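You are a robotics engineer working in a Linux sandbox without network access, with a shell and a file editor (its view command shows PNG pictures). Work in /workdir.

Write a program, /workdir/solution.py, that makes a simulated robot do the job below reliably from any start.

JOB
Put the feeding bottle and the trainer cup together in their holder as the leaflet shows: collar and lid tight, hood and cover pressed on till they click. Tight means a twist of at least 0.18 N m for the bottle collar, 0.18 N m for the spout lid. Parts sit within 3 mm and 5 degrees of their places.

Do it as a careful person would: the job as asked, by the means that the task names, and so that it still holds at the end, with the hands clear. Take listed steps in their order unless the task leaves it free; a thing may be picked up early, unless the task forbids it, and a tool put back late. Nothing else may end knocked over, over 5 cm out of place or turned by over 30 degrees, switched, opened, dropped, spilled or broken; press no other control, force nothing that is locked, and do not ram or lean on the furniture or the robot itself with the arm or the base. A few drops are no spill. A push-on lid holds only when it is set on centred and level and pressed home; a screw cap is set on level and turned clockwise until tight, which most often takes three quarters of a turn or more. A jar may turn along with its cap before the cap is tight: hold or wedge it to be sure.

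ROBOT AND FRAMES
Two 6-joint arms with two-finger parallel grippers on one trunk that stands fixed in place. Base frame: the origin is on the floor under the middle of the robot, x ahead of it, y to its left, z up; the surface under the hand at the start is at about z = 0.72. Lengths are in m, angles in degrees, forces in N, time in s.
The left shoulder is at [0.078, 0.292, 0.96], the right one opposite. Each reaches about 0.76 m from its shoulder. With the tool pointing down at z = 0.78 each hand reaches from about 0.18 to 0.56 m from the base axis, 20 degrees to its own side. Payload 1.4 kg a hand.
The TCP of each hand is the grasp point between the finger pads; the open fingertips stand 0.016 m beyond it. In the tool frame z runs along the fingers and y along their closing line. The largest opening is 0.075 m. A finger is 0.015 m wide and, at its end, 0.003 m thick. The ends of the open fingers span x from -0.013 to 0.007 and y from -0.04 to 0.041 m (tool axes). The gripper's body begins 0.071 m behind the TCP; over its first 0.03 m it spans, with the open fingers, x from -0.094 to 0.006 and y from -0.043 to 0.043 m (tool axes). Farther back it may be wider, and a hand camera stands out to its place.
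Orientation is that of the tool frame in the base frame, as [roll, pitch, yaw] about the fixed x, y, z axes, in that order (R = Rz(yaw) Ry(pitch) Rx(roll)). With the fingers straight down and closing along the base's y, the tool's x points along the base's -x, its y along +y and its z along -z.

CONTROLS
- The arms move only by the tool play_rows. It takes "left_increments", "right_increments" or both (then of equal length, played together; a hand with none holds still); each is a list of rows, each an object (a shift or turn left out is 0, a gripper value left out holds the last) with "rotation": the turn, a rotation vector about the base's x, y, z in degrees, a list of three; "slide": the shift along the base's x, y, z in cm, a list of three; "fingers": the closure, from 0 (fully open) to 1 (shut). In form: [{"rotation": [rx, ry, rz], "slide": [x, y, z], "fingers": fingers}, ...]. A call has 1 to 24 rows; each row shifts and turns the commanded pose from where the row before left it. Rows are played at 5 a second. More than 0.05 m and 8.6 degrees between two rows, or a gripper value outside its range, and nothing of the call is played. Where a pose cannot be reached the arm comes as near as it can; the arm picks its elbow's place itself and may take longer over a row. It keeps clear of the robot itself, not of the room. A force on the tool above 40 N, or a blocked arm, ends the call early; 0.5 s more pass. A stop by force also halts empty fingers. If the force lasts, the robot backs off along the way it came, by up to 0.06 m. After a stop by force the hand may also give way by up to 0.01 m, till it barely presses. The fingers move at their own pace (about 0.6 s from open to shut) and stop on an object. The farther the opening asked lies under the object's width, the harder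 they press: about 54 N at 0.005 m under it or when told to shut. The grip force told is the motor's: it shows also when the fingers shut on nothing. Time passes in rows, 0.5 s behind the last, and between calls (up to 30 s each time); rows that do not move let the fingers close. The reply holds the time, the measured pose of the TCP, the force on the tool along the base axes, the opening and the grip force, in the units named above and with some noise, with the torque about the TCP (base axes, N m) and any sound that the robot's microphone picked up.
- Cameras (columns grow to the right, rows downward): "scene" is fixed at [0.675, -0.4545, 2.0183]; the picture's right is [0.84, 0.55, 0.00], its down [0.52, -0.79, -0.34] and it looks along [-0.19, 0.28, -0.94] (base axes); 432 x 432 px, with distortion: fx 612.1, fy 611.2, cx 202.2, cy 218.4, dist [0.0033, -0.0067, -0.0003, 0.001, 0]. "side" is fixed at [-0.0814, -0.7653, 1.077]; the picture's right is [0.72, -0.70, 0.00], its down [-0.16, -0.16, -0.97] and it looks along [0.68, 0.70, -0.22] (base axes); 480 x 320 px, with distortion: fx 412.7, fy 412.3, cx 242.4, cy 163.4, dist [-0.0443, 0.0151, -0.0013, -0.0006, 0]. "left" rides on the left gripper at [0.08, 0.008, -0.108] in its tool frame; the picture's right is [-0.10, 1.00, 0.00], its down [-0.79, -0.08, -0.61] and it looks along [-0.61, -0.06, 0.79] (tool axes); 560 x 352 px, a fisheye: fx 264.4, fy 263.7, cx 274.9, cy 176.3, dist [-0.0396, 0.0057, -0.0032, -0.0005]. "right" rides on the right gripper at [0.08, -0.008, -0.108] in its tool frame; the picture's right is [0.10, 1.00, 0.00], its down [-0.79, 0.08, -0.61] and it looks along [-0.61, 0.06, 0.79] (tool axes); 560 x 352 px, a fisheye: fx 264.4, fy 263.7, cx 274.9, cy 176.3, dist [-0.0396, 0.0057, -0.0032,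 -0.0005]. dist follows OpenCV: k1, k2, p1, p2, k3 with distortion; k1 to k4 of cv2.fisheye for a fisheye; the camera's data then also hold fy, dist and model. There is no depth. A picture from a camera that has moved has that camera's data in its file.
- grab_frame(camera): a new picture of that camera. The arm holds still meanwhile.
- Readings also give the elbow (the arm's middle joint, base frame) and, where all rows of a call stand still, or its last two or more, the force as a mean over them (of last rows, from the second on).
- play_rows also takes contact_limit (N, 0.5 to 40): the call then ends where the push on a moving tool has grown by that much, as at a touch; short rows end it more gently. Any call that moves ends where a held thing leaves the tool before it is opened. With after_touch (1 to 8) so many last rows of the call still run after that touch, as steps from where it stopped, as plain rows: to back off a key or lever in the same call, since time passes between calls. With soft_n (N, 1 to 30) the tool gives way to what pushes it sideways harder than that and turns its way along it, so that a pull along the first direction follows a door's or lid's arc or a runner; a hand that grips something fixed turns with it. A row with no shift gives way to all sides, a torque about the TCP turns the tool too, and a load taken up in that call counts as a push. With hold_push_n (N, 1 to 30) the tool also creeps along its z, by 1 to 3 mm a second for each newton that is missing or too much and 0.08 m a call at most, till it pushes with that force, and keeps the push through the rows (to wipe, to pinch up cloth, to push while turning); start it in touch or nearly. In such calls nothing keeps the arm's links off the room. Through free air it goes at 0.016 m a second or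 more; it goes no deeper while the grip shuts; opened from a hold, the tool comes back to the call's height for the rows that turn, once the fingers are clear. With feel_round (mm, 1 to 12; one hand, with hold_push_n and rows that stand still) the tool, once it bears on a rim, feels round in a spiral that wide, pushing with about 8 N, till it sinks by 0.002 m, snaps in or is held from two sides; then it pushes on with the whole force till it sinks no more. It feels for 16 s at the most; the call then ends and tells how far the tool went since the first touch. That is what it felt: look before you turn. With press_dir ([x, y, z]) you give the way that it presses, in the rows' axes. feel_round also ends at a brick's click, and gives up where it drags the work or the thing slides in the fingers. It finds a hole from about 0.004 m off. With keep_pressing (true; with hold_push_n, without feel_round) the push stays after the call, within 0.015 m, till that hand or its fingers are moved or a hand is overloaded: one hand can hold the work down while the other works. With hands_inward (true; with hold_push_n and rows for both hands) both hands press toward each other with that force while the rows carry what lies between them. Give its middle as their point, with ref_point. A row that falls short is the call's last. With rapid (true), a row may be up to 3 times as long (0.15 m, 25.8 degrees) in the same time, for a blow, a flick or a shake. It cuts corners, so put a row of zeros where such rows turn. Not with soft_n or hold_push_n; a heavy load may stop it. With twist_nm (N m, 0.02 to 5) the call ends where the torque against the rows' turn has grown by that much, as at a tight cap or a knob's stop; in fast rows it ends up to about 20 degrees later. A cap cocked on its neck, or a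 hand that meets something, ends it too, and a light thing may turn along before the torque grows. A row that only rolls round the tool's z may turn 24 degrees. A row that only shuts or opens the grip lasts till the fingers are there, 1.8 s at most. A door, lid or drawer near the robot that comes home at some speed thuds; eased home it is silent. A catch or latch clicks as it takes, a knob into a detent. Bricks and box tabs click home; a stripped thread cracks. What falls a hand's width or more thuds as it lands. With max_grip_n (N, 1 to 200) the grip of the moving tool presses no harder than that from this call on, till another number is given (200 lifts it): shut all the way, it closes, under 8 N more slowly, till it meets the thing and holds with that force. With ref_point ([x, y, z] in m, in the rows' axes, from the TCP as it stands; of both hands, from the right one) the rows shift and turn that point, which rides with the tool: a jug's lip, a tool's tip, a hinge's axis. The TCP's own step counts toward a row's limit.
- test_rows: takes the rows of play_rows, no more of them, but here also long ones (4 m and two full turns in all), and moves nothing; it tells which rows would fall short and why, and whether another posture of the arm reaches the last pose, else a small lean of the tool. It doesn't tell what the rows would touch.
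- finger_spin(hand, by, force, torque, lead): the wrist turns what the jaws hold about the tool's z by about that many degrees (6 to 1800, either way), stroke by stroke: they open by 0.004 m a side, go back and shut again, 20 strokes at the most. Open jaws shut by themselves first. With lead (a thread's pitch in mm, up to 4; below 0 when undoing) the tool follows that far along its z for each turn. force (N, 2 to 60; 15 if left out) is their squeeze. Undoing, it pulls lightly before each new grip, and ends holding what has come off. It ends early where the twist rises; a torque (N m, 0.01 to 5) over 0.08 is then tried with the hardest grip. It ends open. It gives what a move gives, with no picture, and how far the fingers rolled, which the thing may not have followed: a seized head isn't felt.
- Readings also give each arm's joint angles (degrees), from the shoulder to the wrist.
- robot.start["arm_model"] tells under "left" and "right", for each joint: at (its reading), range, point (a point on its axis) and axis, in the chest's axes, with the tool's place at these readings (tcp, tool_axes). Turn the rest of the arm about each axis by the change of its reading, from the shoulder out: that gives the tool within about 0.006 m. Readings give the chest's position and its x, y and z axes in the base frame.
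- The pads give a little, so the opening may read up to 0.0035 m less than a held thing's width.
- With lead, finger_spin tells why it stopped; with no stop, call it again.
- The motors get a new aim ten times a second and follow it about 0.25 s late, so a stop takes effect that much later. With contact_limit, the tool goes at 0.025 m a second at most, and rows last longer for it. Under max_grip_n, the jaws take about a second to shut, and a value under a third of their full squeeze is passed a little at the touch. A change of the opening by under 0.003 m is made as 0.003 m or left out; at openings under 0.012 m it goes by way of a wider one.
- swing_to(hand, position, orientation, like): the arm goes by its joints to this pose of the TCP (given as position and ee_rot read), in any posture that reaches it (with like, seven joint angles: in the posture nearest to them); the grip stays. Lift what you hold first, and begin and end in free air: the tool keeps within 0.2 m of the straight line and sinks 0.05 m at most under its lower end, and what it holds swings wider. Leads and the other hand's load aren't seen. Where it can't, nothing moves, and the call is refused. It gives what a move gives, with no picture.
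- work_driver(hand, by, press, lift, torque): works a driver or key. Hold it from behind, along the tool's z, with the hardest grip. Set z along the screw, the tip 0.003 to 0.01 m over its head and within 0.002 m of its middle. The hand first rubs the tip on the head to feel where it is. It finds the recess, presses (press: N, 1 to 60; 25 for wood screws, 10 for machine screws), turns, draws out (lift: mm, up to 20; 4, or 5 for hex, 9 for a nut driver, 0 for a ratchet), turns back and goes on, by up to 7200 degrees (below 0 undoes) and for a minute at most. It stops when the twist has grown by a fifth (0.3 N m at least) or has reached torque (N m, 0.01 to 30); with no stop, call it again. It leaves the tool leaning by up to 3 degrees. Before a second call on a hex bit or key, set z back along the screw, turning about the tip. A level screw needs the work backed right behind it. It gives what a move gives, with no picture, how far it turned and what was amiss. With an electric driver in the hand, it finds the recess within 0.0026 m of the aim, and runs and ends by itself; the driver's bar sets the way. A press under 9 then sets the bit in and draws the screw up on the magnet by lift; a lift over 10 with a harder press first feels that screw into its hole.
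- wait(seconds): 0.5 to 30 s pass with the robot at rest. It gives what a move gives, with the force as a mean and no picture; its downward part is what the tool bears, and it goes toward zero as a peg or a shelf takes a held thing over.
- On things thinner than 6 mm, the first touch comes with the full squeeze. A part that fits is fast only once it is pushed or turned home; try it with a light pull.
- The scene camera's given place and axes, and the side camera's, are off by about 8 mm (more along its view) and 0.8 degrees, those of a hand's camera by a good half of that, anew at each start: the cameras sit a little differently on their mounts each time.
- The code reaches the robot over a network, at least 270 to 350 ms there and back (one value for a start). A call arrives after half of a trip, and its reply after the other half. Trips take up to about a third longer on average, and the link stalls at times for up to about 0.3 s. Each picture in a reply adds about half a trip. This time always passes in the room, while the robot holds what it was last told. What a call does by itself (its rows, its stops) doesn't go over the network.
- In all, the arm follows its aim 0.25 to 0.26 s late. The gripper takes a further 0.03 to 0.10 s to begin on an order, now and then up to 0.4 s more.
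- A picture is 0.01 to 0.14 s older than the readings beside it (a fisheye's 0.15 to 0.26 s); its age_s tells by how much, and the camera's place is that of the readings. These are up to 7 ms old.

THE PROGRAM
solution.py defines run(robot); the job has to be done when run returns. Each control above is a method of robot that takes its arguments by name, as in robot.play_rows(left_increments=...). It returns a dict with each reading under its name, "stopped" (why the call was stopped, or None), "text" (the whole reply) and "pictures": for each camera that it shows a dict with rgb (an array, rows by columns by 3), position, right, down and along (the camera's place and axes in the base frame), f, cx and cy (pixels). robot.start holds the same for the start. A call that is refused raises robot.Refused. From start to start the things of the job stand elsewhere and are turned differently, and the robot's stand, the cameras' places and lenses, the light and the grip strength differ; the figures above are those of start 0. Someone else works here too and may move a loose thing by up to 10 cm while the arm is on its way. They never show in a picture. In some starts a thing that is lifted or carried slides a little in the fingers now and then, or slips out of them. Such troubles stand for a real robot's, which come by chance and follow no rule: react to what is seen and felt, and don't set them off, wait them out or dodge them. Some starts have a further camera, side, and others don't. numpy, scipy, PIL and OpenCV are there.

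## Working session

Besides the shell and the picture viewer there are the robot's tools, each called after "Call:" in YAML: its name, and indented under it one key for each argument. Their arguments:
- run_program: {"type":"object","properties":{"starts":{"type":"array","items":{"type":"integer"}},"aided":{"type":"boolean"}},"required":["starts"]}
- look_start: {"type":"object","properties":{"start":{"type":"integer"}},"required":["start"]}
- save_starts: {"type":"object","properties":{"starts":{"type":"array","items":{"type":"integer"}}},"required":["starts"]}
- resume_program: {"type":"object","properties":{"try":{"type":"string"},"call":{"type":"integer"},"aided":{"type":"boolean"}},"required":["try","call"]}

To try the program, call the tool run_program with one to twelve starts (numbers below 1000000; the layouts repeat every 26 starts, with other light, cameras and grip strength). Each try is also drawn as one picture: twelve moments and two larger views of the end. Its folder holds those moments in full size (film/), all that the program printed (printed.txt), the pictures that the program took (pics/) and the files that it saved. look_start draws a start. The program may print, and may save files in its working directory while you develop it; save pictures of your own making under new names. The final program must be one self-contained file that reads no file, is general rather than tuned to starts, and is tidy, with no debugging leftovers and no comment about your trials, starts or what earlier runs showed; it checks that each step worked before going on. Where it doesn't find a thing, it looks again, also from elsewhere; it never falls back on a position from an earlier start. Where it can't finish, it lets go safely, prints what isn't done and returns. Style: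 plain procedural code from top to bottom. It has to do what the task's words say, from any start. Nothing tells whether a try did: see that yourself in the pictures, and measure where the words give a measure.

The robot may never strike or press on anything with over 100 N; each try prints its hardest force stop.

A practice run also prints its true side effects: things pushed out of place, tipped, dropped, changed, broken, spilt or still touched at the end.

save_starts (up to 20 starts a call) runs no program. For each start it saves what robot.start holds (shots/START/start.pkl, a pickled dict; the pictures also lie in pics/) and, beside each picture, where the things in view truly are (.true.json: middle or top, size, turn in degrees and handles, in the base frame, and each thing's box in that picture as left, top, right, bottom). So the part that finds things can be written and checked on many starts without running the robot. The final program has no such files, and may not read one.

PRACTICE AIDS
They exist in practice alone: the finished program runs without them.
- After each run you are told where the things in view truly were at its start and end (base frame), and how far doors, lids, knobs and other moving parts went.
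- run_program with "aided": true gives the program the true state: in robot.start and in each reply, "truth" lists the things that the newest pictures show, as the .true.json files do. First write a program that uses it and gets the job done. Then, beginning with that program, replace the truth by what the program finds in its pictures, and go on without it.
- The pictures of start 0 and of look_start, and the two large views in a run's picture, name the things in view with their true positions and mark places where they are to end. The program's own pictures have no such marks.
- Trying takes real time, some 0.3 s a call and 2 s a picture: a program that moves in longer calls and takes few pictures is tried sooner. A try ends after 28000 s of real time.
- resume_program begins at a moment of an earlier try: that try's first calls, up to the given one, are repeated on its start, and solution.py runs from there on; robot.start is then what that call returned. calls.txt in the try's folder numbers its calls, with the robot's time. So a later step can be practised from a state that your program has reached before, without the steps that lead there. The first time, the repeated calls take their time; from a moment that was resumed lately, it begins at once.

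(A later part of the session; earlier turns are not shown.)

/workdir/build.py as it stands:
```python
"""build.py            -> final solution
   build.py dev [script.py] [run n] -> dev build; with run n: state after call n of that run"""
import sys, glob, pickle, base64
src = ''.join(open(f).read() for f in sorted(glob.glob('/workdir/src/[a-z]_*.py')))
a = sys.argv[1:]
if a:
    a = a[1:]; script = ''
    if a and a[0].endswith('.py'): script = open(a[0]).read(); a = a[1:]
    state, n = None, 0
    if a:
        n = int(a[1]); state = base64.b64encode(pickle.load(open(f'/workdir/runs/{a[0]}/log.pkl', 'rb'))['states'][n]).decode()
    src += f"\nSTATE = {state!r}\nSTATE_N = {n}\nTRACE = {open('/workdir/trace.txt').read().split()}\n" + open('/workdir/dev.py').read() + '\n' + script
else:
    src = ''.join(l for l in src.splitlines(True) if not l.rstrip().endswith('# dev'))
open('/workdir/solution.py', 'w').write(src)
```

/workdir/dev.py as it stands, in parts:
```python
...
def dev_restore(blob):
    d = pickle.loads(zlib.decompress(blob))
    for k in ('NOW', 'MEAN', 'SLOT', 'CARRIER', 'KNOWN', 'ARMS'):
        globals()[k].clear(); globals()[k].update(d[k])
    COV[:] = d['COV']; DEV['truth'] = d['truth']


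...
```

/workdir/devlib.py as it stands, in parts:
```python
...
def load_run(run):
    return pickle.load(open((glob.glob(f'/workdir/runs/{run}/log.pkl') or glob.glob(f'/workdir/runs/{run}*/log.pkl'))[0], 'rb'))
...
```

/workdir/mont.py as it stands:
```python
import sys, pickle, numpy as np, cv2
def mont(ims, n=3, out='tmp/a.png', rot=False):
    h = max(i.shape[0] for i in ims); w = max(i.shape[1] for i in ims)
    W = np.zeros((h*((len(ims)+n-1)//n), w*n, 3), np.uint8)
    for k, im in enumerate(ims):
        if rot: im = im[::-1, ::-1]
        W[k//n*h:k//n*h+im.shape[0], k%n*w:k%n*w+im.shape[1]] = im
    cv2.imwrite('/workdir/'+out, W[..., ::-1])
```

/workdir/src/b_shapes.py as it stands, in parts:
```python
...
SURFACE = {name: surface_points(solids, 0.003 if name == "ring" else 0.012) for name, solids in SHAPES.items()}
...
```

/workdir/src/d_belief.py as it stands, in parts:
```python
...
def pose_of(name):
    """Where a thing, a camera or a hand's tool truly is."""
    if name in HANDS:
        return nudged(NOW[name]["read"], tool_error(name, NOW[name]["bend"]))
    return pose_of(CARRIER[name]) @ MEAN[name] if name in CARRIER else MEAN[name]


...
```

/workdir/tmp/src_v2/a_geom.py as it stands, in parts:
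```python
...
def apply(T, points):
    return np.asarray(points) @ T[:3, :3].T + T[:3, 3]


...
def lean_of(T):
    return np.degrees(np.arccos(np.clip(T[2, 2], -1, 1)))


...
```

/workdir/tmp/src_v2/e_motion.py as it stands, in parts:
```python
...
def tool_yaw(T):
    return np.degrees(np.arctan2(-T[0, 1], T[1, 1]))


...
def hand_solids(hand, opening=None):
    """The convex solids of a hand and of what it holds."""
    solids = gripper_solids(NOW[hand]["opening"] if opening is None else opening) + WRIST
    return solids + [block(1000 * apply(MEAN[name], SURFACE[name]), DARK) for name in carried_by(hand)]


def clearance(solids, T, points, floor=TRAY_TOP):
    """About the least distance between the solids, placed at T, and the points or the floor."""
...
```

View /workdir/runs/038_start1063/film.png

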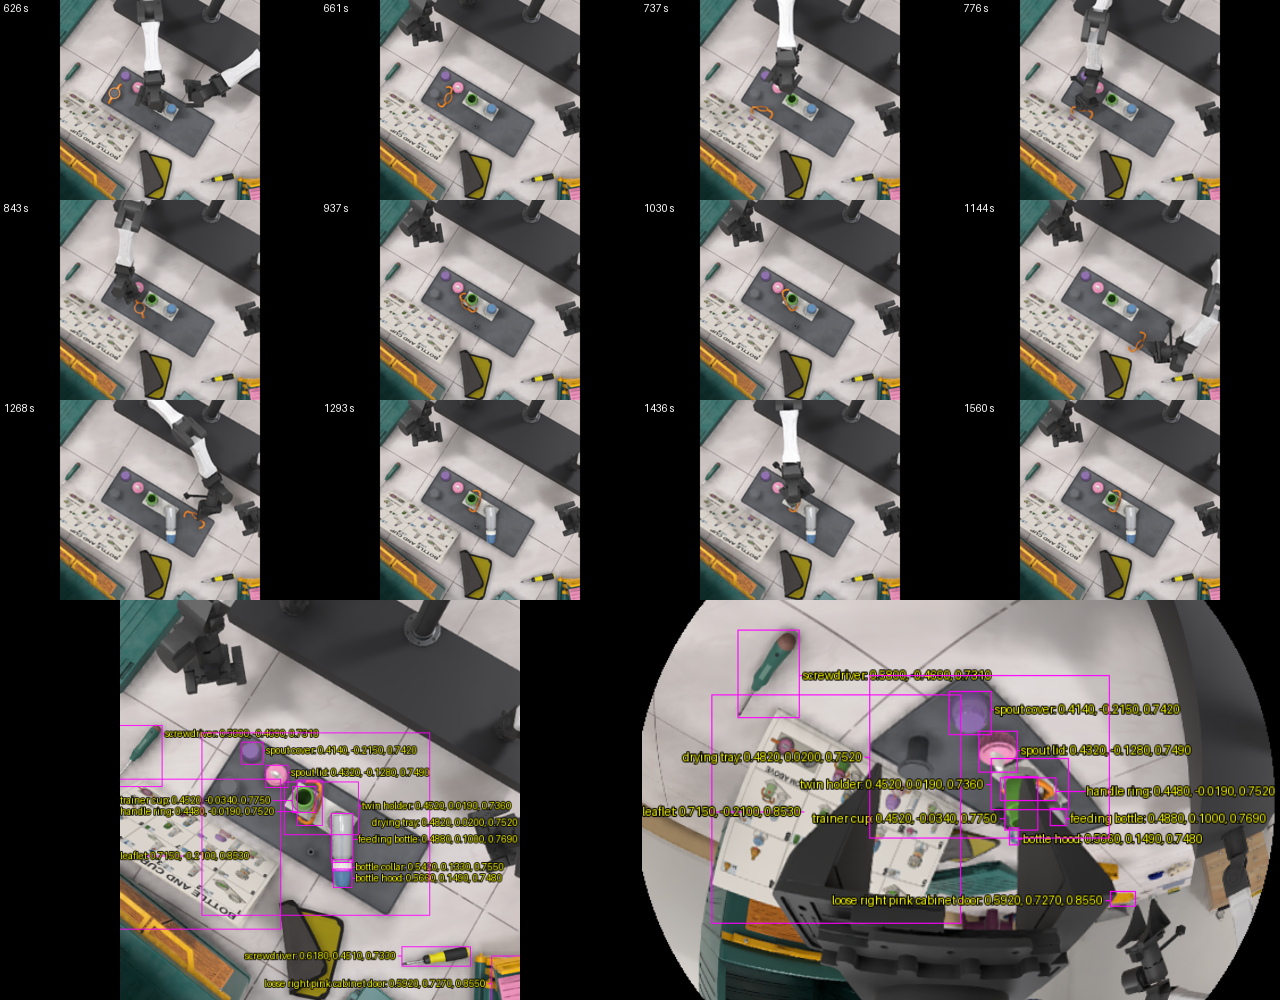

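```bash
cd /workdir && sed -n 290,372p runs/038_start1063/printed.txt | cut -c1-250
```

```text
  #595 t1099 l 20x cmd[173.4 249.8   5. ] rot[-33.4 -34.7 104.1] mv[170.1 242.3 -12.1] F[-5.5  2.8 -2.3] Tz-0.07 op9.1 g24   
  #596 t1100 l 1x cmd[ 1.3  0.7 16. ] rot[-0.7 -2.   0.2] mv[ 2.1  0.9 12.2] F[ 0.8 -1.4 -0.9] Tz-0.05 op9.1 g24   
  #597 t1102 l 6x cmd[   3.1   -3.9 -137.8] rot[2.3 5.7 3.9] mv[   2.1   -1.1 -125.8] F[-6.5  3.4  0.1] Tz0.00 op9.1 g24   
  #598 t1103 l 1x cmd[-1.4  4.5  1. ] rot[0.3 0.5 0.5] mv[2.3 1.  1.8] F[-6.5  4.8 -1. ] Tz-0.05 op9.1 g24   
  #599 t1104 l 1x cmd[ 0.4 -0.7 -9.8] rot[-0.2 -0.1 -0.1] mv[ -0.1   0.3 -11.5] F[ 2.6 -1.   0.1] Tz0.01 op9.1 g24   
  #600 t1105 l 1x cmd[ 1.4 -2.6  5.3] rot[-0.5 -0.6 -0.7] mv[-1.   0.7 -2. ] F[ 5.1 -3.4 -0.4] Tz0.03 op9.1 g24   
  #601 t1106 l 1x cmd[ -1.7  -1.6 -12.6] rot[-0.   0.5 -0.2] mv[ -1.   -0.7 -11.5] F[ 3.6 -2.4 -0.7] Tz0.01 op9.1 g24   
  #602 t1107 l 1x cmd[ 3.   0.4 -9.5] rot[-0.5 -0.6  0.7] mv[ 2.4 -0.5 -0.5] F[-6.5  3.1 -0.1] Tz-0.04 op9.1 g24   
  #603 t1108 l 1x cmd[ -5.2   0.9 -12.8] rot[ 0.5  1.  -0.1] mv[-0.5 -0.1 -7.8] F[ 1.9 -0.8 -0.3] Tz-0.05 op9.1 g24   
  #604 t1109 l 1x cmd[-1.   0.2 -7.8] rot[ 0.1  0.2 -0.2] mv[-0.9  0.8 -7.2] F[ 2.6 -2.2  1. ] Tz-0.01 op9.1 g24   
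  #605 t1111 l 3x cmd[0. 0. 0.] rot[-0.  0.  0.] mv[-0.3 -0.4 -0.4] F[0.5 0.2 1.1] Tz-0.03 op21.0 g0 {'max_grip_n': 200}  
  #606 t1113 l 7x cmd[ 3.9 -1.7 79.1] rot[-0.8 -1.7 -0. ] mv[-0.7  0.5 58.5] F[-1.   1.3 -0.6] Tz-0.02 op21.0 g0   
== #606 locate ring
  #607 t1115 l 4x cmd[-2.8  2.7 82.6] rot[-1.1 -2.8 -2.4] mv[-0.5  1.6 83. ] F[-5.   2.3 -2.6] Tz0.03 op21.0 g0   
  #608 t1118 l 12x cmd[-187.3  -43.5   -1.9] rot[-14.8  31.2 -57.1] mv[-185.6  -42.1    7.3] F[ 2.9 -1.1  0.3] Tz0.04 op74.9 g0   
 #609 fit l cup true[  0. -53.   5.] yaw-106.0 tilt0 err[-0.8  1.7  0. ] lean0.1 | 
 #609 fit l ring true[113.  165.   33.5] yaw-8.0 tilt57 err[-5.2 -2.4  6.8] lean57.8 | cup true[  0. -53.   5.] yaw-106.0 tilt0 err[-1.   1.6  0. ] lean0.1 | 
== #609 examine ring
  #610 t1126 l 10x cmd[158.5  79.9 -83.9] rot[ -2.2  -4.3 -41.7] mv[153.6  77.6 -77.3] F[ 0.6 -1.8  0.9] Tz0.02 op74.9 g0   
  #611 t1128 l 1x cmd[ -4.2   3.6 -17.8] rot[0.7 0.9 0.4] mv[ -0.1   1.6 -11.7] F[ 1.4 -0.8  0.6] Tz0.06 op74.9 g0   
 #612 fit l ?cup true[  0. -53.   5.] yaw-106.0 tilt0 err[-0.9  1.7  0. ] lean0.1 | 
NOTE examine ring [(np.float64(0.89), 58), (np.float64(0.85), 58)]
  #613 t1135 l 11x cmd[  0.6 -18.4  -2. ] rot[ 2.7 -1.6 60.5] mv[  1.4 -14.3  -5.9] F[ 1.1 -0.3 -0.3] Tz-0.07 op74.9 g0   
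  #614 t1136 l 1x cmd[ 2.9 -1.8 20.3] rot[-0.6 -1.7 -0.1] mv[-1.3  0.7  3.5] F[ 4.6 -1.5 -1. ] Tz0.02 op74.9 g0   
 #615 fit l ?cup true[  0. -53.   5.] yaw-106.0 tilt0 err[-1.   1.6  0. ] lean0.1 | 
NOTE examine ring [(np.float64(1.8), 57), (np.float64(1.78), 57)]
== #615 bring ring
ring left wall yaw 25 cost 5.4
== #615 take_hold ring left 20
  #616 t1144 l 10x cmd[ -2.4  35.5 -71.1] rot[-52.6 -10.2   3.6] mv[  4.6  30.4 -54.3] F[1.1 0.3 0.4] Tz0.04 op19.2 g0   
  #617 t1146 l 3x cmd[0. 0. 0.] rot[-0. -0. -0.] mv[-0.1  0.1 -0.4] F[-0.3 -0.9  0.7] Tz0.00 op19.2 g0 {'max_grip_n': 200}  
 #618 fit l ring true[113.  165.   33.5] yaw-8.0 tilt57 err[ 1.3 -0.5 -1.2] lean57.5 | ?cup true[  0. -53.   5.] yaw-106.0 tilt0 err[-1.   1.6  0. ] lean0.1 | 
  #619 t1147 l 1x cmd[2.5 3.4 2.8] rot[ 1.2 -0.3 -0.4] mv[-2.4  1.  -1. ] F[-4.6 -1.3  1.1] Tz0.01 op19.2 g0   
  #620 t1150 l 7x cmd[ 22.4 -28.  -25.3] rot[ 0.1 -0.4  0.4] mv[ 20.1 -22.9 -22. ] F[-4.4  0.1  1.7] Tz-0.09 op19.2 g0   
 #621 fit l ring true[113.  165.   33.5] yaw-8.0 tilt57 err[ 0.9 -0.8 -0.9] lean57.5 | ?cup true[  0. -53.   5.] yaw-106.0 tilt0 err[-1.   1.7  0. ] lean0.1 | 
  #622 t1152 l 3x cmd[ 3.  -8.5 -6.7] rot[ 0.1  0.  -0. ] mv[ 4.4 -7.2 -6.7] F[-2.9  0.2  1.3] Tz-0.07 op19.2 g0   
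  #623 t1153 l 1x cmd[-4.7 -0.4 -1.2] rot[0.1 0.6 0.1] mv[-0.3 -0.6 -0.9] F[ 2.1  1.3 -0.2] Tz-0.06 op19.2 g0   
  #624 t1154 l 1x cmd[-0.7 -0.3 -0.4] rot[ 0.3  0.1 -0.5] mv[-0.4 -0.6 -0.9] F[-0.2  0.3 -0.6] Tz0.03 op19.2 g0   
 #625 fit l ring true[113.  165.   33.5] yaw-8.0 tilt57 err[ 0.8 -0.6 -0.9] lean57.5 | ?cup true[  0. -53.   5.] yaw-106.0 tilt0 err[-1.   1.7  0. ] lean0.1 | 
  #626 t1157 l 3x cmd[0. 0. 0.] rot[-0.  0.  0.] mv[-0.5 -1.1  0.3] F[ 0.5 -0.1  2.1] Tz0.04 op4.9 g20 {'max_grip_n': 20}  
 #627 fit l ?cup true[  0. -53.   5.] yaw-106.0 tilt0 err[-1.   1.7  0. ] lean0.1 | 
 #627 fit l ring true[113.  164.   33.5] yaw-6.0 tilt58 err[ 0.6 -0.4 -1.3] lean57.7 | 
  #628 t1160 l 3x cmd[ 1.3 -0.1 28.6] rot[-0.  -0.8 -0.1] mv[-0.1  0.1 17.1] F[ 1.9  0.1 -2. ] Tz0.03 op4.9 g21   
 #629 fit l ?cup true[  0. -53.   5.] yaw-106.0 tilt0 err[-1.   1.6  0. ] lean0.1 | 
 #629 fit l ring true[112.  165.   49.5] yaw-6.0 tilt57 err[ 0.9 -1.  -0.5] lean57.4 | 
  #630 t1163 l 3x cmd[ 4.1  1.1 64.3] rot[-0.8 -0.9  0.3] mv[ 0.9  0.5 57.8] F[-1.4 -0.6 -1.6] Tz-0.03 op4.9 g21   
  #631 t1164 l 2x cmd[-0.9  0.6 40. ] rot[-0.6 -0.   0.2] mv[-0.3  0.7 39.6] F[-0.8  0.4 -2.7] Tz0.02 op5.3 g20   
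  #632 t1166 l 5x cmd[ -2.1   0.3 108.4] rot[-0.2 -0.3  0.1] mv[ -1.1   0.8 110.1] F[-3.6 -0.3 -3.4] Tz0.02 op5.3 g21   
  #633 t1169 l 11x cmd[ -99.8 -164.2   -9.1] rot[ 33.2 -22.  -34. ] mv[ -93.3 -166.    -0.7] F[ 3.  -1.4  0.2] Tz-0.02 op5.3 g21   
  #634 t1171 l 5x cmd[   1.3   -0.6 -118.1] rot[ 0.6  0.5 -0. ] mv[ 26.4 -11.  -57.8] F[1.  0.2 8.9] Tz-0.06 op5.3 g16   
  #635 t1173 l 3x cmd[-6.7 -0.5 -5.8] rot[-0.2  2.2  0. ] mv[ 1.  -1.  -1.5] F[-0.6  1.3  8.6] Tz-0.13 op5.3 g17   
  #636 t1174 l 3x cmd[-2.7  0.5 -5.1] rot[0.3 0.9 0. ] mv[ 0.8  0.1 -0.5] F[ 1.  -0.2  9.9] Tz-0.08 op5.3 g18   
Trouble: the left hand does not get to its place.
== #636 let_go ring
  #637 t1176 l 4x cmd[ 33.3 -11.9  53.9] rot[ -4.2 -11.1  -0.5] mv[ 3.2 -0.4  2.5] F[-0.2  0.4  1.4] Tz0.00 op5.6 g18   
== #637 put_down ring left
  #638 t1178 l 3x cmd[ 2.4 -1.  66.3] rot[-1.4 -1.6  0.1] mv[-8.1  2.2 41.8] F[ 2.8 -1.5 -1.2] Tz-0.05 op5.3 g16   
  #639 t1179 l 1x cmd[5.7 1.6 5. ] rot[ 0.3 -1.8  0.4] mv[2.5 0.9 2.6] F[-0.5  0.3 -2.5] Tz0.03 op5.3 g16   
  #640 t1180 l 1x cmd[-0.3 -3.1  3.2] rot[-0.2 -0.5 -0.3] mv[ 1.  -1.5  4.7] F[ 1.6 -0.4 -0.9] Tz-0.02 op5.3 g16   
  #641 t1184 l 13x cmd[-125.1  179.1  -12.7] rot[ 21.3  -2.1 -46.1] mv[-120.5  175.3   -2.4] F[ 1.9 -0.3  1.2] Tz0.01 op5.3 g16   
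  #642 t1186 l 7x cmd[   0.5    0.  -177.6] rot[ 0.3  1.1 -0.1] mv[  -2.2    0.3 -170.6] F[-0.1 -0.2  2.1] Tz0.03 op5.3 g16   
  #643 t1187 l 1x cmd[ 9.8 -1.2  7.4] rot[-0.4 -1.8 -0.1] mv[ 2.6 -0.4  0.8] F[-2.4 -0.4  0.5] Tz0.03 op5.3 g16   
  #644 t1188 l 1x cmd[ 2.1 -0.2  5.5] rot[-0.2 -0.8 -0.1] mv[ 3.1 -0.2  2.1] F[-2.  -0.7 -1. ] Tz0.02 op5.3 g17   
  #645 t1189 l 1x cmd[ -8.8   0.1 -18.1] rot[ 0.7  1.8 -0.2] mv[-0.7 -1.7 -8.7] F[-0.6 -0.4  1.2] Tz-0.05 op5.3 g16   
  #646 t1190 l 1x cmd[ 0.1  0.5 -6.6] rot[-0.1 -0.   0. ] mv[-1.4  1.5 -7.5] F[0.1 0.2 0.6] Tz0.02 op5.3 g16   
  #647 t1191 l 1x cmd[ 0.8  0.3 -6.6] rot[-0.2 -0.3  0.1] mv[ 0.4  0.1 -6. ] F[-0.7 -1.1  1.8] Tz0.04 op5.3 g16   
  #648 t1192 l 1x cmd[ 0.6  0.4 -7.2] rot[-0.2 -0.   0.2] mv[ 0.6  0.1 -7.5] F[ 0.3 -0.9  0.6] Tz0.01 op5.3 g16   
  #649 t1193 l 1x cmd[ 0.3  0.2 -7.2] rot[-0.2 -0.1  0.2] mv[ 1.6  0.7 -7.1] F[ 0.5 -0.1  1.3] Tz0.01 op5.3 g16   
  #650 t1194 l 1x cmd[-0.3  0.4 -7.3] rot[-0.1 -0.   0.1] mv[-0.2  0.  -7.6] F[ 0.1 -0.1  1.1] Tz0.00 op5.3 g16   
  #651 t1196 l 3x cmd[0. 0. 0.] rot[0. 0. 0.] mv[0.4 0.  0.3] F[-0.9 -0.3  1.3] Tz0.03 op19.2 g0 {'max_grip_n': 200}  
  #652 t1198 l 7x cmd[ 8.9 -1.3 73. ] rot[-0.3 -1.9 -0. ] mv[ 3.1 -0.3 62.7] F[-0.8  0.2 -0.2] Tz-0.02 op19.2 g0   
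  #653 t1200 r 4x cmd[0.1 0.4 1.2] rot[0.3 0.5 0.1] mv[0.3 0.7 0.1] F[-0.1  0.4 -0.1] Tz0.02 op74.5 g0   
  #654 t1202 l 3x cmd[ 2.  -0.3 57.5] rot[-0.5 -1.  -0.2] mv[ 2.6 -0.8 56.8] F[-0.3 -1.2 -1.9] Tz0.02 op19.2 g0   
  #655 t1204 l 10x cmd[-73.8 181.5  59.7] rot[14.2 10.3 34.1] mv[-71.3 179.2  60.5] F[ 0.7 -0.9 -1.9] Tz-0.03 op74.9 g0   
== #655 locate ring
  #656 t1208 l 15x cmd[  74.  -248.9  -13.3] rot[ 4.2  5.5 41.4] mv[  70.9 -244.2   -7.6] F[-1.7  1.5 -1.4] Tz-0.04 op74.9 g0   
 #657 fit l cup true[ -1. -53.   5.] yaw-106.0 tilt0 err[-0.4  1.3  0. ] lean0.1 | BAD ['bottle', 'collar', 'hood']
 #657 fit l ring true[-25.  185.   34.5] yaw-94.0 tilt60 err[ 0.8 -0.3  1.6] lean60.9 | cup true[ -1. -53.   5.] yaw-106.0 tilt0 err[-0.5  1.3  0. ] lean0.1 | BAD ['bottle', 'collar', 'hood']
== #657 examine ring
  #658 t1217 l 10x cmd[  1.8  90.  -89.4] rot[ -3.   -4.8 -45.9] mv[  4.2  86.3 -90.7] F[ 1.7 -0.8  0.7] Tz0.03 op74.9 g0   
 #659 fit l ?cup true[ -1. -53.   5.] yaw-106.0 tilt0 err[-0.5  1.3  0. ] lean0.1 | 
NOTE examine ring [(np.float64(0.87), 61), (np.float64(0.82), 61)]
  #660 t1224 l 11x cmd[ -1.5 -16.9  -2.6] rot[ 1.7 -1.4 60.6] mv[ -0.5 -14.1  -1.8] F[ 1.6 -0.9  0. ] Tz-0.04 op74.9 g0   
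```

```bash
cd /workdir && cat dev.py | head -120; cat > t48.py <<'EOF'
from devlib import *
L = load_run('038_start1063')
print(L.keys(), sorted(L['states'].keys())[-5:] if isinstance(L['states'], dict) else len(L['states']))
for n in (629, 633, 634, 636):
    dev_restore(L['states'][n])
    T = pose_of('left')
    print(n, 'tool', T[:3,3], 'yaw', tool_yaw(T), 'z', T[:3,2], 'x', T[:3,0], 'y', T[:3,1])
    print('   ring', pose_of('ring')[:3,3], lean_of(pose_of('ring')), 'hood', pose_of('hood')[:3,3], 'cup', pose_of('cup')[:3,3])
    pts = np.vstack([apply(pose_of(p), SURFACE[p]) for p in ('bottle','collar','hood')])
    print('   clear', [round(1000*clearance([s], T, pts, -1)) for s in hand_solids('left')])
    print('   hood top in tool', 1000*apply(inverse(T), apply(pose_of('hood'), (0,0,.045))))
EOF
python3 t48.py
```

```text
# ================================================================ dev only
import pickle, zlib, base64, traceback, time
np.set_printoptions(suppress=True, linewidth=200, precision=1)
TN = dict(bottle='feeding bottle', vent='vent tube', teat='bottle teat', collar='bottle collar', hood='bottle hood', cup='trainer cup',
          ring='handle ring', lid='spout lid', cover='spout cover', holder='twin holder')
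DEV = dict(n=0, truth={}, looks=[], calls=[], states={}, focus=None, verbose=True)
CENTRE = dict(bottle=.064, vent=.045, teat=.021, collar=.012, hood=.0228, cup=.045, ring=-.0205, lid=.0245, cover=.0175, holder=.011)


def dev_state(small=False):
    now = {k: v for k, v in NOW.items() if k not in ('robot',)}
    now['reply'] = {k: v for k, v in NOW['reply'].items() if k not in ('pictures', 'arm_model')}
    return zlib.compress(pickle.dumps(dict(NOW=now, MEAN=MEAN, SLOT=SLOT, CARRIER=CARRIER, KNOWN=KNOWN, COV=COV, ARMS=ARMS, truth=DEV['truth'])), 1)


def dev_restore(blob):
    d = pickle.loads(zlib.decompress(blob))
    for k in ('NOW', 'MEAN', 'SLOT', 'CARRIER', 'KNOWN', 'ARMS'):
        globals()[k].clear(); globals()[k].update(d[k])
    COV[:] = d['COV']; DEV['truth'] = d['truth']


class Spy:
    def __init__(s, robot):
        s.robot, s.start, s.Refused = robot, robot.start, robot.Refused

    def __getattr__(s, name):
        def call(**k):
            if 'reply' in NOW:
                DEV['states'][DEV['n']] = dev_state()
            r = getattr(s.robot, name)(**k)
            DEV['n'] += 1
            DEV['calls'].append(dict(n=DEV['n'], name=name, args=k, reply={a: b for a, b in r.items() if a != 'pictures'}))
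            for t in r.get('truth') or []:
                DEV['truth'][t['name']] = dict(t, n=DEV['n'])
            if name == 'grab_frame':
                p = r['pictures'][k['camera']]
                DEV['looks'].append(dict(n=DEV['n'], cam=k['camera'], pic={a: b for a, b in p.items() if a != 'rgb'},
                                         png=cv2.imencode('.png', p['rgb'])[1], truth=r.get('truth')))
            elif name != 'test_rows':
                h = 'left' if 'left_increments' in k or k.get('hand') == 'left' else 'right'
                rows = k.get(h + '_increments', [])
                sl = np.sum([q.get('slide', [0, 0, 0]) for q in rows], 0) * 10 if rows else 0
                ro = np.sum([q.get('rotation', [0, 0, 0]) for q in rows], 0) if rows else 0
                extra = {a: b for a, b in r.items() if not a.startswith(('stopped', 'left_', 'right_', 'chest', 'left joints', 'right joints')) and a not in ('text', 'pictures', 'truth', 'time_s', 'stopped')}
                opts = {a: b for a, b in k.items() if 'increments' not in a}
                moved = (np.array(r[h + '_position']) - NOW[h]['read'][:3, 3]) * 1000
                if DEV['verbose'] or r['stopped'] or extra:
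                    print(f"  #{DEV['n']} t{r['time_s']:.0f} {h[0]} {len(rows)}x cmd{sl} rot{ro} mv{moved} F{np.array(r[h + '_wrist_force'])} Tz{r[h + '_torque'][2]:.2f} op{r[h + '_opening'] * 1000:.1f} g{r[h + '_grasp_force']:.0f}",
                          opts or '', r['stopped'] or '', extra or '')
            return r
        return call


def true_pose_text(name):
    t = DEV['truth'].get(TN.get(name))
    if not t or 'twin holder' not in DEV['truth']:
        return ''
    h = DEV['truth']['twin holder']
    rel = np.array(t['centre']) - h['centre'] + [0, 0, .011]
    mine = apply(pose_of(name), (0, 0, CENTRE[name])) - pose_of('holder')[:3, 3]
    return f"{name}{'' if t['n'] == DEV['n'] else '(old)'} true{(rel - [0, 0, CENTRE[name]]) * 1000} yaw{t.get('yaw')} tilt{t.get('tilt')} err{(mine - rel) * 1000} lean{lean_of(pose_of(name)):.1f}"


_fit = fit
def fit(pics, wanted, *a, **k):
    good, bad = _fit(pics, wanted, *a, **k)
    f = DEV['focus']
    names = [f, STEPS[f]['base']] if f else []
    names = [n for n in names if n in wanted]
    if DEV['verbose'] and names or bad:
        print(f" #{DEV['n']} fit {''.join(p['name'][0] for p in pics)}", *[('' if n in good else '?') + true_pose_text(n) + ' |' for n in names if n in KNOWN and n != 'holder'], f'BAD {sorted(bad)}' if bad else '')
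    return good, bad


def traced(fn):
    def inner(*a, **k):
        if a and isinstance(a[0], str) and a[0] in PARTS:
            DEV['focus'] = a[0]
        print(f"== #{DEV['n']} {fn.__name__}", *[x for x in a if not isinstance(x, (np.ndarray, dict))])
        return fn(*a, **k)
    return inner


for _n in TRACE:
    if _n in globals():
        globals()[_n] = traced(globals()[_n])

_run = run
def run(robot):
    spy = Spy(robot)
    for t in robot.start.get('truth') or []:
        DEV['truth'][t['name']] = dict(t, n=0)
    try:
        if STATE:
            dev_restore(base64.b64decode(STATE)); DEV['n'] = STATE_N
            NOW['robot'] = spy
            if 'left_position' in robot.start:
                note(robot.start)
            script()
        elif 'script' in globals():
            start_belief(spy); script()
        else:
            _run(spy)
    except Exception:
        traceback.print_exc(file=__import__('sys').stdout)
    print(' '*3000)
    DEV['states'][DEV['n']] = dev_state()
    pickle.dump(dict(calls=DEV['calls'], start={a: b for a, b in robot.start.items() if a != 'pictures'}, looks=DEV['looks'], states=DEV['states']), open('log.pkl', 'wb'))
dict_keys(['calls', 'start', 'looks', 'states']) [777, 778, 779, 780, 781]
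629 tool [0.57 0.19 0.79] yaw 25.583736653677505 z [ 0.48 -0.63 -0.61] x [-0.84 -0.54 -0.1 ] y [-0.27  0.56 -0.78]
   ring [0.57 0.2  0.76] 57.43175688606418 hood [0.45 0.07 0.87] cup [ 0.45 -0.04  0.73]
   clear [40, 40, 40, 40, 40, 40, 40, 40, 40, 40, 40]
   hood top in tool [ 152.75 -130.4   -54.78]
633 tool [0.48 0.03 1.  ] yaw -26.418254827432037 z [ 0.42 -0.51 -0.75] x [-0.8   0.17 -0.57] y [ 0.42  0.84 -0.34]
   ring [0.49 0.04 0.98] 20.574103463872913 hood [0.45 0.07 0.87] cup [ 0.45 -0.04  0.73]
   clear [40, 40, 40, 40, 40, 40, 40, 40, 40, 40, 22]
   hood top in tool [77.57 51.79 31.13]
634 tool [0.51 0.02 0.94] yaw -30.351029949464245 z [ 0.54 -0.56 -0.63] x [-0.69  0.13 -0.71] y [ 0.48  0.82 -0.31]
   ring [0.52 0.03 0.92] 21.723394010971262 hood [0.45 0.07 0.87] cup [ 0.45 -0.04  0.73]
   clear [40, 40, 40, 40, 40, 40, 40, 40, 40, 37, 6]
   hood top in tool [ 63.38  24.74 -41.11]
636 tool [0.51 0.02 0.94] yaw -30.976896179417345 z [ 0.54 -0.56 -0.63] x [-0.69  0.14 -0.71] y [ 0.49  0.82 -0.31]
   ring [0.53 0.03 0.92] 21.634185908465202 hood [0.45 0.07 0.87] cup [ 0.45 -0.04  0.73]
   clear [40, 40, 40, 40, 40, 40, 40, 40, 40, 33, 9]
   hood top in tool [ 63.41  23.06 -44.29]
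```

```bash
cd /workdir && python3 build.py && python3 chk.py && awk 'length>150{print FILENAME": "FNR": "$0}' src/*.py
```

```text
unused top: ['run']
1817 lines; longest 150
1719 print(f"The {name} is tight at a twist of {twist:.2f} N m.")
1771 print(f"The {name} is not to be found.")
1779 print(f"Trouble: {trouble}.")
1813 print(f"Giving up: {trouble}.")
1817 print("Not done: " + ", ".join(to_do) + "." if to_do else "The bottle and the cup are put together.")
src/d_belief.py: 487:         if change > 4: print('NOTE slide', name, len(pics), '%.2f %.2f' % (trials[0][0], score), step_between(MEAN[name], found) * [1e3, 1e3, 1e3, 57, 57, 57])  # dev
```

```bash
cd /workdir && sed -n 1,290p src/d_belief.py
```

```text
# ---------------------------------------------------------------- the arms' kinematics

JOINTS = [0, 1, 3, 4, 5, 6]
DOWN = np.diag([-1.0, 1.0, -1.0])
LEVER = np.array([1, 1, 1, 0.2, 0.2, 0.2])      # weighs a turn against a shift
ARMS = {}


def read_arm(start, hand):
    model, axes, chest = start["arm_model"][hand], np.array(start["chest axes"]).T, np.array(start["chest position"])
    u, _, v = np.linalg.svd(axes @ np.array(model["tool_axes"]).T)
    directions = unit(np.array(model["axis"])[JOINTS] @ axes.T)
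    ARMS[hand] = dict(at=np.radians(model["at"])[JOINTS], range=np.radians(model["range"])[JOINTS], axes=directions,
                      skews=np.cross(np.eye(3), directions[:, None]), points=np.array(model["point"])[JOINTS] @ axes.T + chest,
                      tool=pose(axes @ model["tcp"] + chest, u @ v))


def forward(hand, angles):
    """The tool's pose, its Jacobian and the joints' places."""
    arm, T, points, axes = ARMS[hand], np.eye(4), [], []
    for point, axis, K, a in zip(arm["points"], arm["axes"], arm["skews"], angles - arm["at"]):
        points.append(T[:3, :3] @ point + T[:3, 3])
        axes.append(T[:3, :3] @ axis)
        R = np.eye(3) + np.sin(a) * K + (1 - np.cos(a)) * K @ K
        T = T @ pose(point - R @ point, R)
    T, points, axes = T @ arm["tool"], np.array(points), np.array(axes)
    return T, np.vstack([np.cross(axes, T[:3, 3] - points).T, axes.T]), points


def joints_near(hand, target, angles, margin=0, rounds=3):
    """Joint angles that bring the tool to the target, this many degrees inside their limits and with the elbow well bent."""
    low, high = ARMS[hand]["range"].T + np.radians([[margin], [-margin]])
    low[2], weights = np.radians(10 + 12 * np.sqrt(margin)), LEVER ** 2
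    for _ in range(rounds):
        T, J, _ = forward(hand, angles)
        miss, J = step_between(T, target), weights[:, None] * J
        if np.linalg.norm(LEVER * miss) < 2e-5:
            break
        for _ in range(4):
            change = np.linalg.solve(J.T @ J + 2e-6 * np.eye(6), J.T @ (weights * miss))
            blocked = (angles <= low) & (change < 0) | (angles >= high) & (change > 0)
            if not blocked.any():
                break
            J[:, blocked.argmax()] = 0
        angles = np.clip(angles + change * min(1, 0.6 / (abs(change).max() + 1e-9)), low, high)
    return angles


# ---------------------------------------------------------------- what the program believes
# One Kalman filter holds each thing's pose, each camera's mount, and how far each hand truly is from its reading:
# the arm's "bend" (joint offsets, sag, a shift of the stand) and its "slack", which changes as it moves.

NOW = {}        # the robot and its latest readings
MEAN = {}       # poses (of a held thing and of a hand's camera: in the tool's frame) and the arms' error vectors
SLOT = {}       # where each entry of MEAN stands in the covariance
CARRIER = {}    # the hand that a part or a camera moves with
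KNOWN = set()   # the things whose place is known
COV = np.zeros((160, 160))
SLACK = np.r_[[0.0008] * 3, np.radians([0.2] * 3)]


def spread(level, upward, lean, yaw):
    """Standard deviations of a pose from mm and degrees."""
    return np.r_[np.array([level, level, upward]) / 1000, np.radians([lean, lean, yaw])]


def believe(name, value, sigmas):
    if name not in SLOT:
        first = max((s.stop for s in SLOT.values()), default=0)
        SLOT[name] = slice(first, first + len(sigmas))
    MEAN[name] = value
    COV[SLOT[name], :] = COV[:, SLOT[name]] = 0
    doubt(name, sigmas)


def doubt(name, sigmas):
    COV[SLOT[name], SLOT[name]] += np.diag(np.square(sigmas))


def shift_belief(origin, change):
    for name, value in origin.items():
        MEAN[name] = nudged(value, change[SLOT[name]]) if value.ndim == 2 else value + change[SLOT[name]]


def bend_slope(hand, angles):
    """How the tool's true pose departs from its reading with each of the arm's errors."""
    _, J, points = forward(hand, angles)
    masses = np.array([(points[1] + points[2]) / 2, (points[2] + points[3]) / 2, points[3], points[4], points[5]])
    weight_torque = [J[3:, j] @ np.cross(np.array([14, 10, 4, 4, 7])[j - 1:] @ (masses[j - 1:] - points[j]), -UP) for j in (1, 2, 3)]
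    return np.c_[J, J[:, 1:4] * weight_torque, np.eye(6)]


def note(reply):
    """Takes in new readings."""
    NOW["reply"] = reply
    NOW["clicked"] = NOW.get("clicked") or "snap" in reply.get("heard", "")
    for hand in HANDS:
        read = pose(reply[hand + "_position"], Rotation.from_euler("xyz", reply[hand + "_ee_rot"], degrees=True).as_matrix())
        angles = joints_near(hand, read, np.radians(reply[hand + "_joint angles"])[JOINTS])
        if hand in NOW:
            moved = step_between(NOW[hand]["read"], read)
            keep = np.exp(-np.linalg.norm(moved[:3]) / 0.06 - np.linalg.norm(moved[3:]) / 0.5)
            slack = SLOT[hand + " slack"]
            MEAN[hand + " slack"] = keep * MEAN[hand + " slack"]
            COV[slack, :] *= keep
            COV[:, slack] *= keep
            doubt(hand + " slack", SLACK * np.sqrt(1 - keep ** 2))
        state = NOW.setdefault(hand, dict(command=read))
        state.update(read=read, angles=angles, bend=bend_slope(hand, angles), opening=reply[hand + "_opening"])
    return reply


def tool_error(hand, bend):
    return bend @ MEAN[hand + " bend"] + MEAN[hand + " slack"]


def pose_of(name):
    """Where a thing, a camera or a hand's tool truly is."""
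    if name in HANDS:
        return nudged(NOW[name]["read"], tool_error(name, NOW[name]["bend"]))
    return pose_of(CARRIER[name]) @ MEAN[name] if name in CARRIER else MEAN[name]


def pose_slope(name):
    """How that pose changes with the filter's state (6 rows)."""
    slope, frame = np.zeros((6, len(COV))), np.eye(4)
    if name in HANDS:
        slope[:, SLOT[name + " bend"]], slope[:, SLOT[name + " slack"]] = NOW[name]["bend"], np.eye(6)
        return slope
    if name in CARRIER:
        slope, frame = pose_slope(CARRIER[name]), pose_of(CARRIER[name])
        slope[:3] += np.cross(slope[3:].T, frame[:3, :3] @ MEAN[name][:3, 3]).T
    slope[:, SLOT[name]] = np.kron(np.eye(2), frame[:3, :3])
    return slope


def attach(name, carrier, sigmas):
    """From now on the part moves with this hand or thing (None: with nothing)."""
    T, slope, frame = pose_of(name), pose_slope(name), pose_of(carrier) if carrier else np.eye(4)
    CARRIER.pop(name, None)
    MEAN[name] = inverse(frame) @ T
    if carrier:
        CARRIER[name] = carrier
        carried = pose_slope(name)
        carried[:, SLOT[name]] = 0
        slope -= carried
    change = np.eye(len(COV))
    change[SLOT[name]] = np.kron(np.eye(2), frame[:3, :3].T) @ slope
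    COV[:] = change @ COV @ change.T
    doubt(name, sigmas)


def impose(name, slope, miss, sigmas):
    """Takes in what must hold for a part's pose on its carrier: slope @ its change = miss."""
    H = np.zeros((len(miss), len(COV)))
    H[:, SLOT[name]] = slope
    gain = COV @ H.T @ inverse(H @ COV @ H.T + np.diag(np.square(sigmas)))
    shift_belief(dict(MEAN), gain @ miss)
    COV[:] -= gain @ H @ COV


def centre_in_fingers(name):
    """A round part that is gripped stands midway between the fingers and square to their closing line."""
    centre, axis = MEAN[name][:3, 3], MEAN[name][:3, 2]
    closing, to_pads = np.array([0.0, 1.0, 0.0]), axis * (axis @ (PADS - centre))
    slope = [np.r_[closing, np.cross(to_pads, closing)], np.r_[0, 0, 0, np.cross(axis, closing)]]
    impose(name, slope, -np.array([(centre + to_pads)[1], axis[1]]), [0.0005, np.radians(0.7)])


def loosen(name, slide, pivot):
    """A gripped part may have slid along the pads (mm) or pivoted about the closing line (degrees)."""
    closing = np.array([0.0, 1.0, 0.0])
    swing = np.radians(pivot) * np.r_[np.cross(closing, MEAN[name][:3, 3] - PADS), closing]
    COV[SLOT[name], SLOT[name]] += np.outer(swing, swing)
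    doubt(name, np.r_[slide / 1000 * np.array([1, 0.1, 1]), np.radians([0.1, 0, 0.1])])


def start_belief(robot):
    for table in (NOW, MEAN, SLOT, CARRIER, KNOWN):
        table.clear()
    start = robot.start
    NOW["robot"] = robot
    for hand in HANDS:
        read_arm(start, hand)
        believe(hand + " bend", np.zeros(15), np.r_[np.radians([0.7, 1.5, 1.5, 2.5, 2.5, 2.5, 0.15, 0.2, 0.7]), spread(3, 3, 0.4, 0.4)])
        believe(hand + " slack", np.zeros(6), SLACK)
    note(start)
    for hand in HANDS:
        CARRIER[hand + " camera"] = hand
        believe(hand + " camera", inverse(NOW[hand]["read"]) @ camera_pose(start["pictures"][hand]), spread(4.5, 5.5, 0.35, 0.35))
    believe("scene camera", camera_pose(start["pictures"]["scene"]), spread(8, 12, 0.7, 0.7))
    for name in SHAPES:
        believe(name, pose((0.48, 0, TRAY_TOP)), np.zeros(6))


def scene_things(camera):
    things = {name: (SHAPES[name], pose_of(name)) for name in SHAPES if name in KNOWN}
    for name in SOFT:
        if name in things and CARRIER.get(name) in HANDS:
            closing, squash = MEAN[name][1, :3], np.clip(1 - NOW[CARRIER[name]]["opening"] / SOFT[name], 0, 0.4)
            things[name] = (SHAPES[name], pose_of(name) @ pose(rotation=np.eye(3) - squash * np.outer(closing, closing)))
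    for hand in HANDS:
        things[hand] = (gripper_solids(NOW[hand]["opening"]) + (WRIST if hand != camera else []), pose_of(hand))
    return things


def take_picture(camera):
    return prepare(dict(NOW["robot"].grab_frame(camera=camera)["pictures"][camera], name=camera))


def measure(pic, wanted, reach, widest):
    """Seeks the wanted things' edge points in a picture. Returns for each its thing, how its pixel moves with the state,
    how far it was sought, where it was found and how strongly, how much it counts, and whether the colours fit."""
    camera = pic["name"] + " camera"
    eye = pose_of(camera)
    edges = expected_edges(pic, eye, scene_things(pic["name"]), [name for name in wanted if name in SHAPES or name == pic["name"]])
    if len(edges["points"]) < 5:
        return None
    uv, normal, slope = edge_geometry(pic, eye, edges)
    J = -np.c_[slope, np.cross(edges["points"] - eye[:3, 3], slope)] @ pose_slope(camera)
    width, weight = np.zeros(len(uv)), np.zeros(len(uv))
    for name in np.unique(edges["name"]):
        rows, key = edges["name"] == name, (camera, name)
        J[rows] += np.c_[slope[rows], np.cross(edges["points"][rows] - pose_of(name)[:3, 3], slope[rows])] @ pose_slope(name)
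        unsure = np.sqrt(((J[rows] @ COV) * J[rows]).sum(1).max())
        reach[key] = max(2, 0.6 * reach[key]) if key in reach else np.clip(2.5 * unsure + 1.5, 3.3, widest)
        width[rows], weight[rows] = reach[key], 1 / max(2, rows.sum() / 25)
    offset, strength, colour_fits = find_edges(pic, uv, normal, edges, width)
    sure = np.where(np.linalg.norm(edges["contrast"], axis=1) > 0.12, 1, 0.35)
    return edges["name"], J, width, offset, strength, sure, weight, colour_fits


def match(pics, wanted, first=0.0, widest=22):
    """Moves the belief till the wanted things' outlines lie on the pictures' edges.
    Returns the information gained, and for each thing the share of its edge points that were found and their number."""
    origin, change = dict(MEAN), np.zeros(len(COV)) + first
    shift_belief(origin, change)
    reach, information, shares = {}, np.zeros_like(COV), {}
    for _ in range(9):
        measured = [rows for rows in (measure(pic, wanted, reach, widest) for pic in pics) if rows]
        if not measured:
            break
        names, J, width, left, strength, sure, weight, colour_fits = map(np.concatenate, zip(*measured))
        weight *= sure * np.clip((strength - 0.015) / 0.05, 0, 1) / (width / 5) ** 2
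        offset = left + J @ change
        for scale in (0.8, 0.4, 0.25):
            robust = weight / (1 + (left / (scale * width)) ** 2)
            information = J.T @ (robust[:, None] * J)
            change = COV @ np.linalg.solve(np.eye(len(COV)) + information @ COV, J.T @ (robust * offset))
            left = offset - J @ change
        shift_belief(origin, change)
        found = (abs(left) < 0.9) & (strength > 0.03) | colour_fits
        shares = {name: (np.average(found, weights=sure * (names == name)), (names == name).sum()) for name in wanted if name in names}
        if width.max() <= 2:
            break
    return information, shares


def fit(pics, wanted, first=0.0, widest=22):
    """Updates the belief from pictures. Returns those of the wanted things that they confirm, and those that they contradict."""
    origin, wanted, missed = dict(MEAN), sorted(wanted), set()
    for _ in range(3):
        information, shares = match(pics, wanted, first, widest)
        poor = {name for name, (share, _) in shares.items() if share < 0.4}
        missed |= {name for name in poor if shares[name][1] >= 30}
        if not poor:
            COV[:] = COV @ np.linalg.inv(np.eye(len(COV)) + information @ COV)
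            COV[:] = (COV + COV.T) / 2
            return {name for name, (share, count) in shares.items() if share > 0.5 and count >= 20}, missed
        MEAN.update(origin)
        wanted = [name for name in wanted if name not in poor]
    return set(), missed


# ---------------------------------------------------------------- finding things

def find_fingers(hand, pictures):
    """Places a hand's camera on its mount by the open fingers, which stay dark through all pictures. True if they are found."""
    pic = prepare(dict(pictures[0], rgb=np.max([pic["rgb"] for pic in pictures], 0), name=hand))
    camera, slot = pose_of(hand + " camera"), SLOT[hand + " camera"]
    uv, normal, slope = edge_geometry(pic, camera, expected_edges(pic, camera, scene_things(hand), [hand]))
    shifts = np.random.default_rng(0).normal(0, 0.005, (12000, 3))
    across = -shifts @ (slope @ pose_of(hand)[:3, :3]).T
    inside, outside = (pixels_at(pic["colours"], uv + normal * (across + side)[..., None]).mean(-1) for side in (-2.5, 2.5))
    first = np.zeros(len(COV))
    first[slot][:3] = shifts[np.clip(outside - inside - np.maximum(0, inside - 0.4), -0.2, 0.25).mean(1).argmax()]
    return hand in fit([pic], [hand], first, 5)[0]
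```

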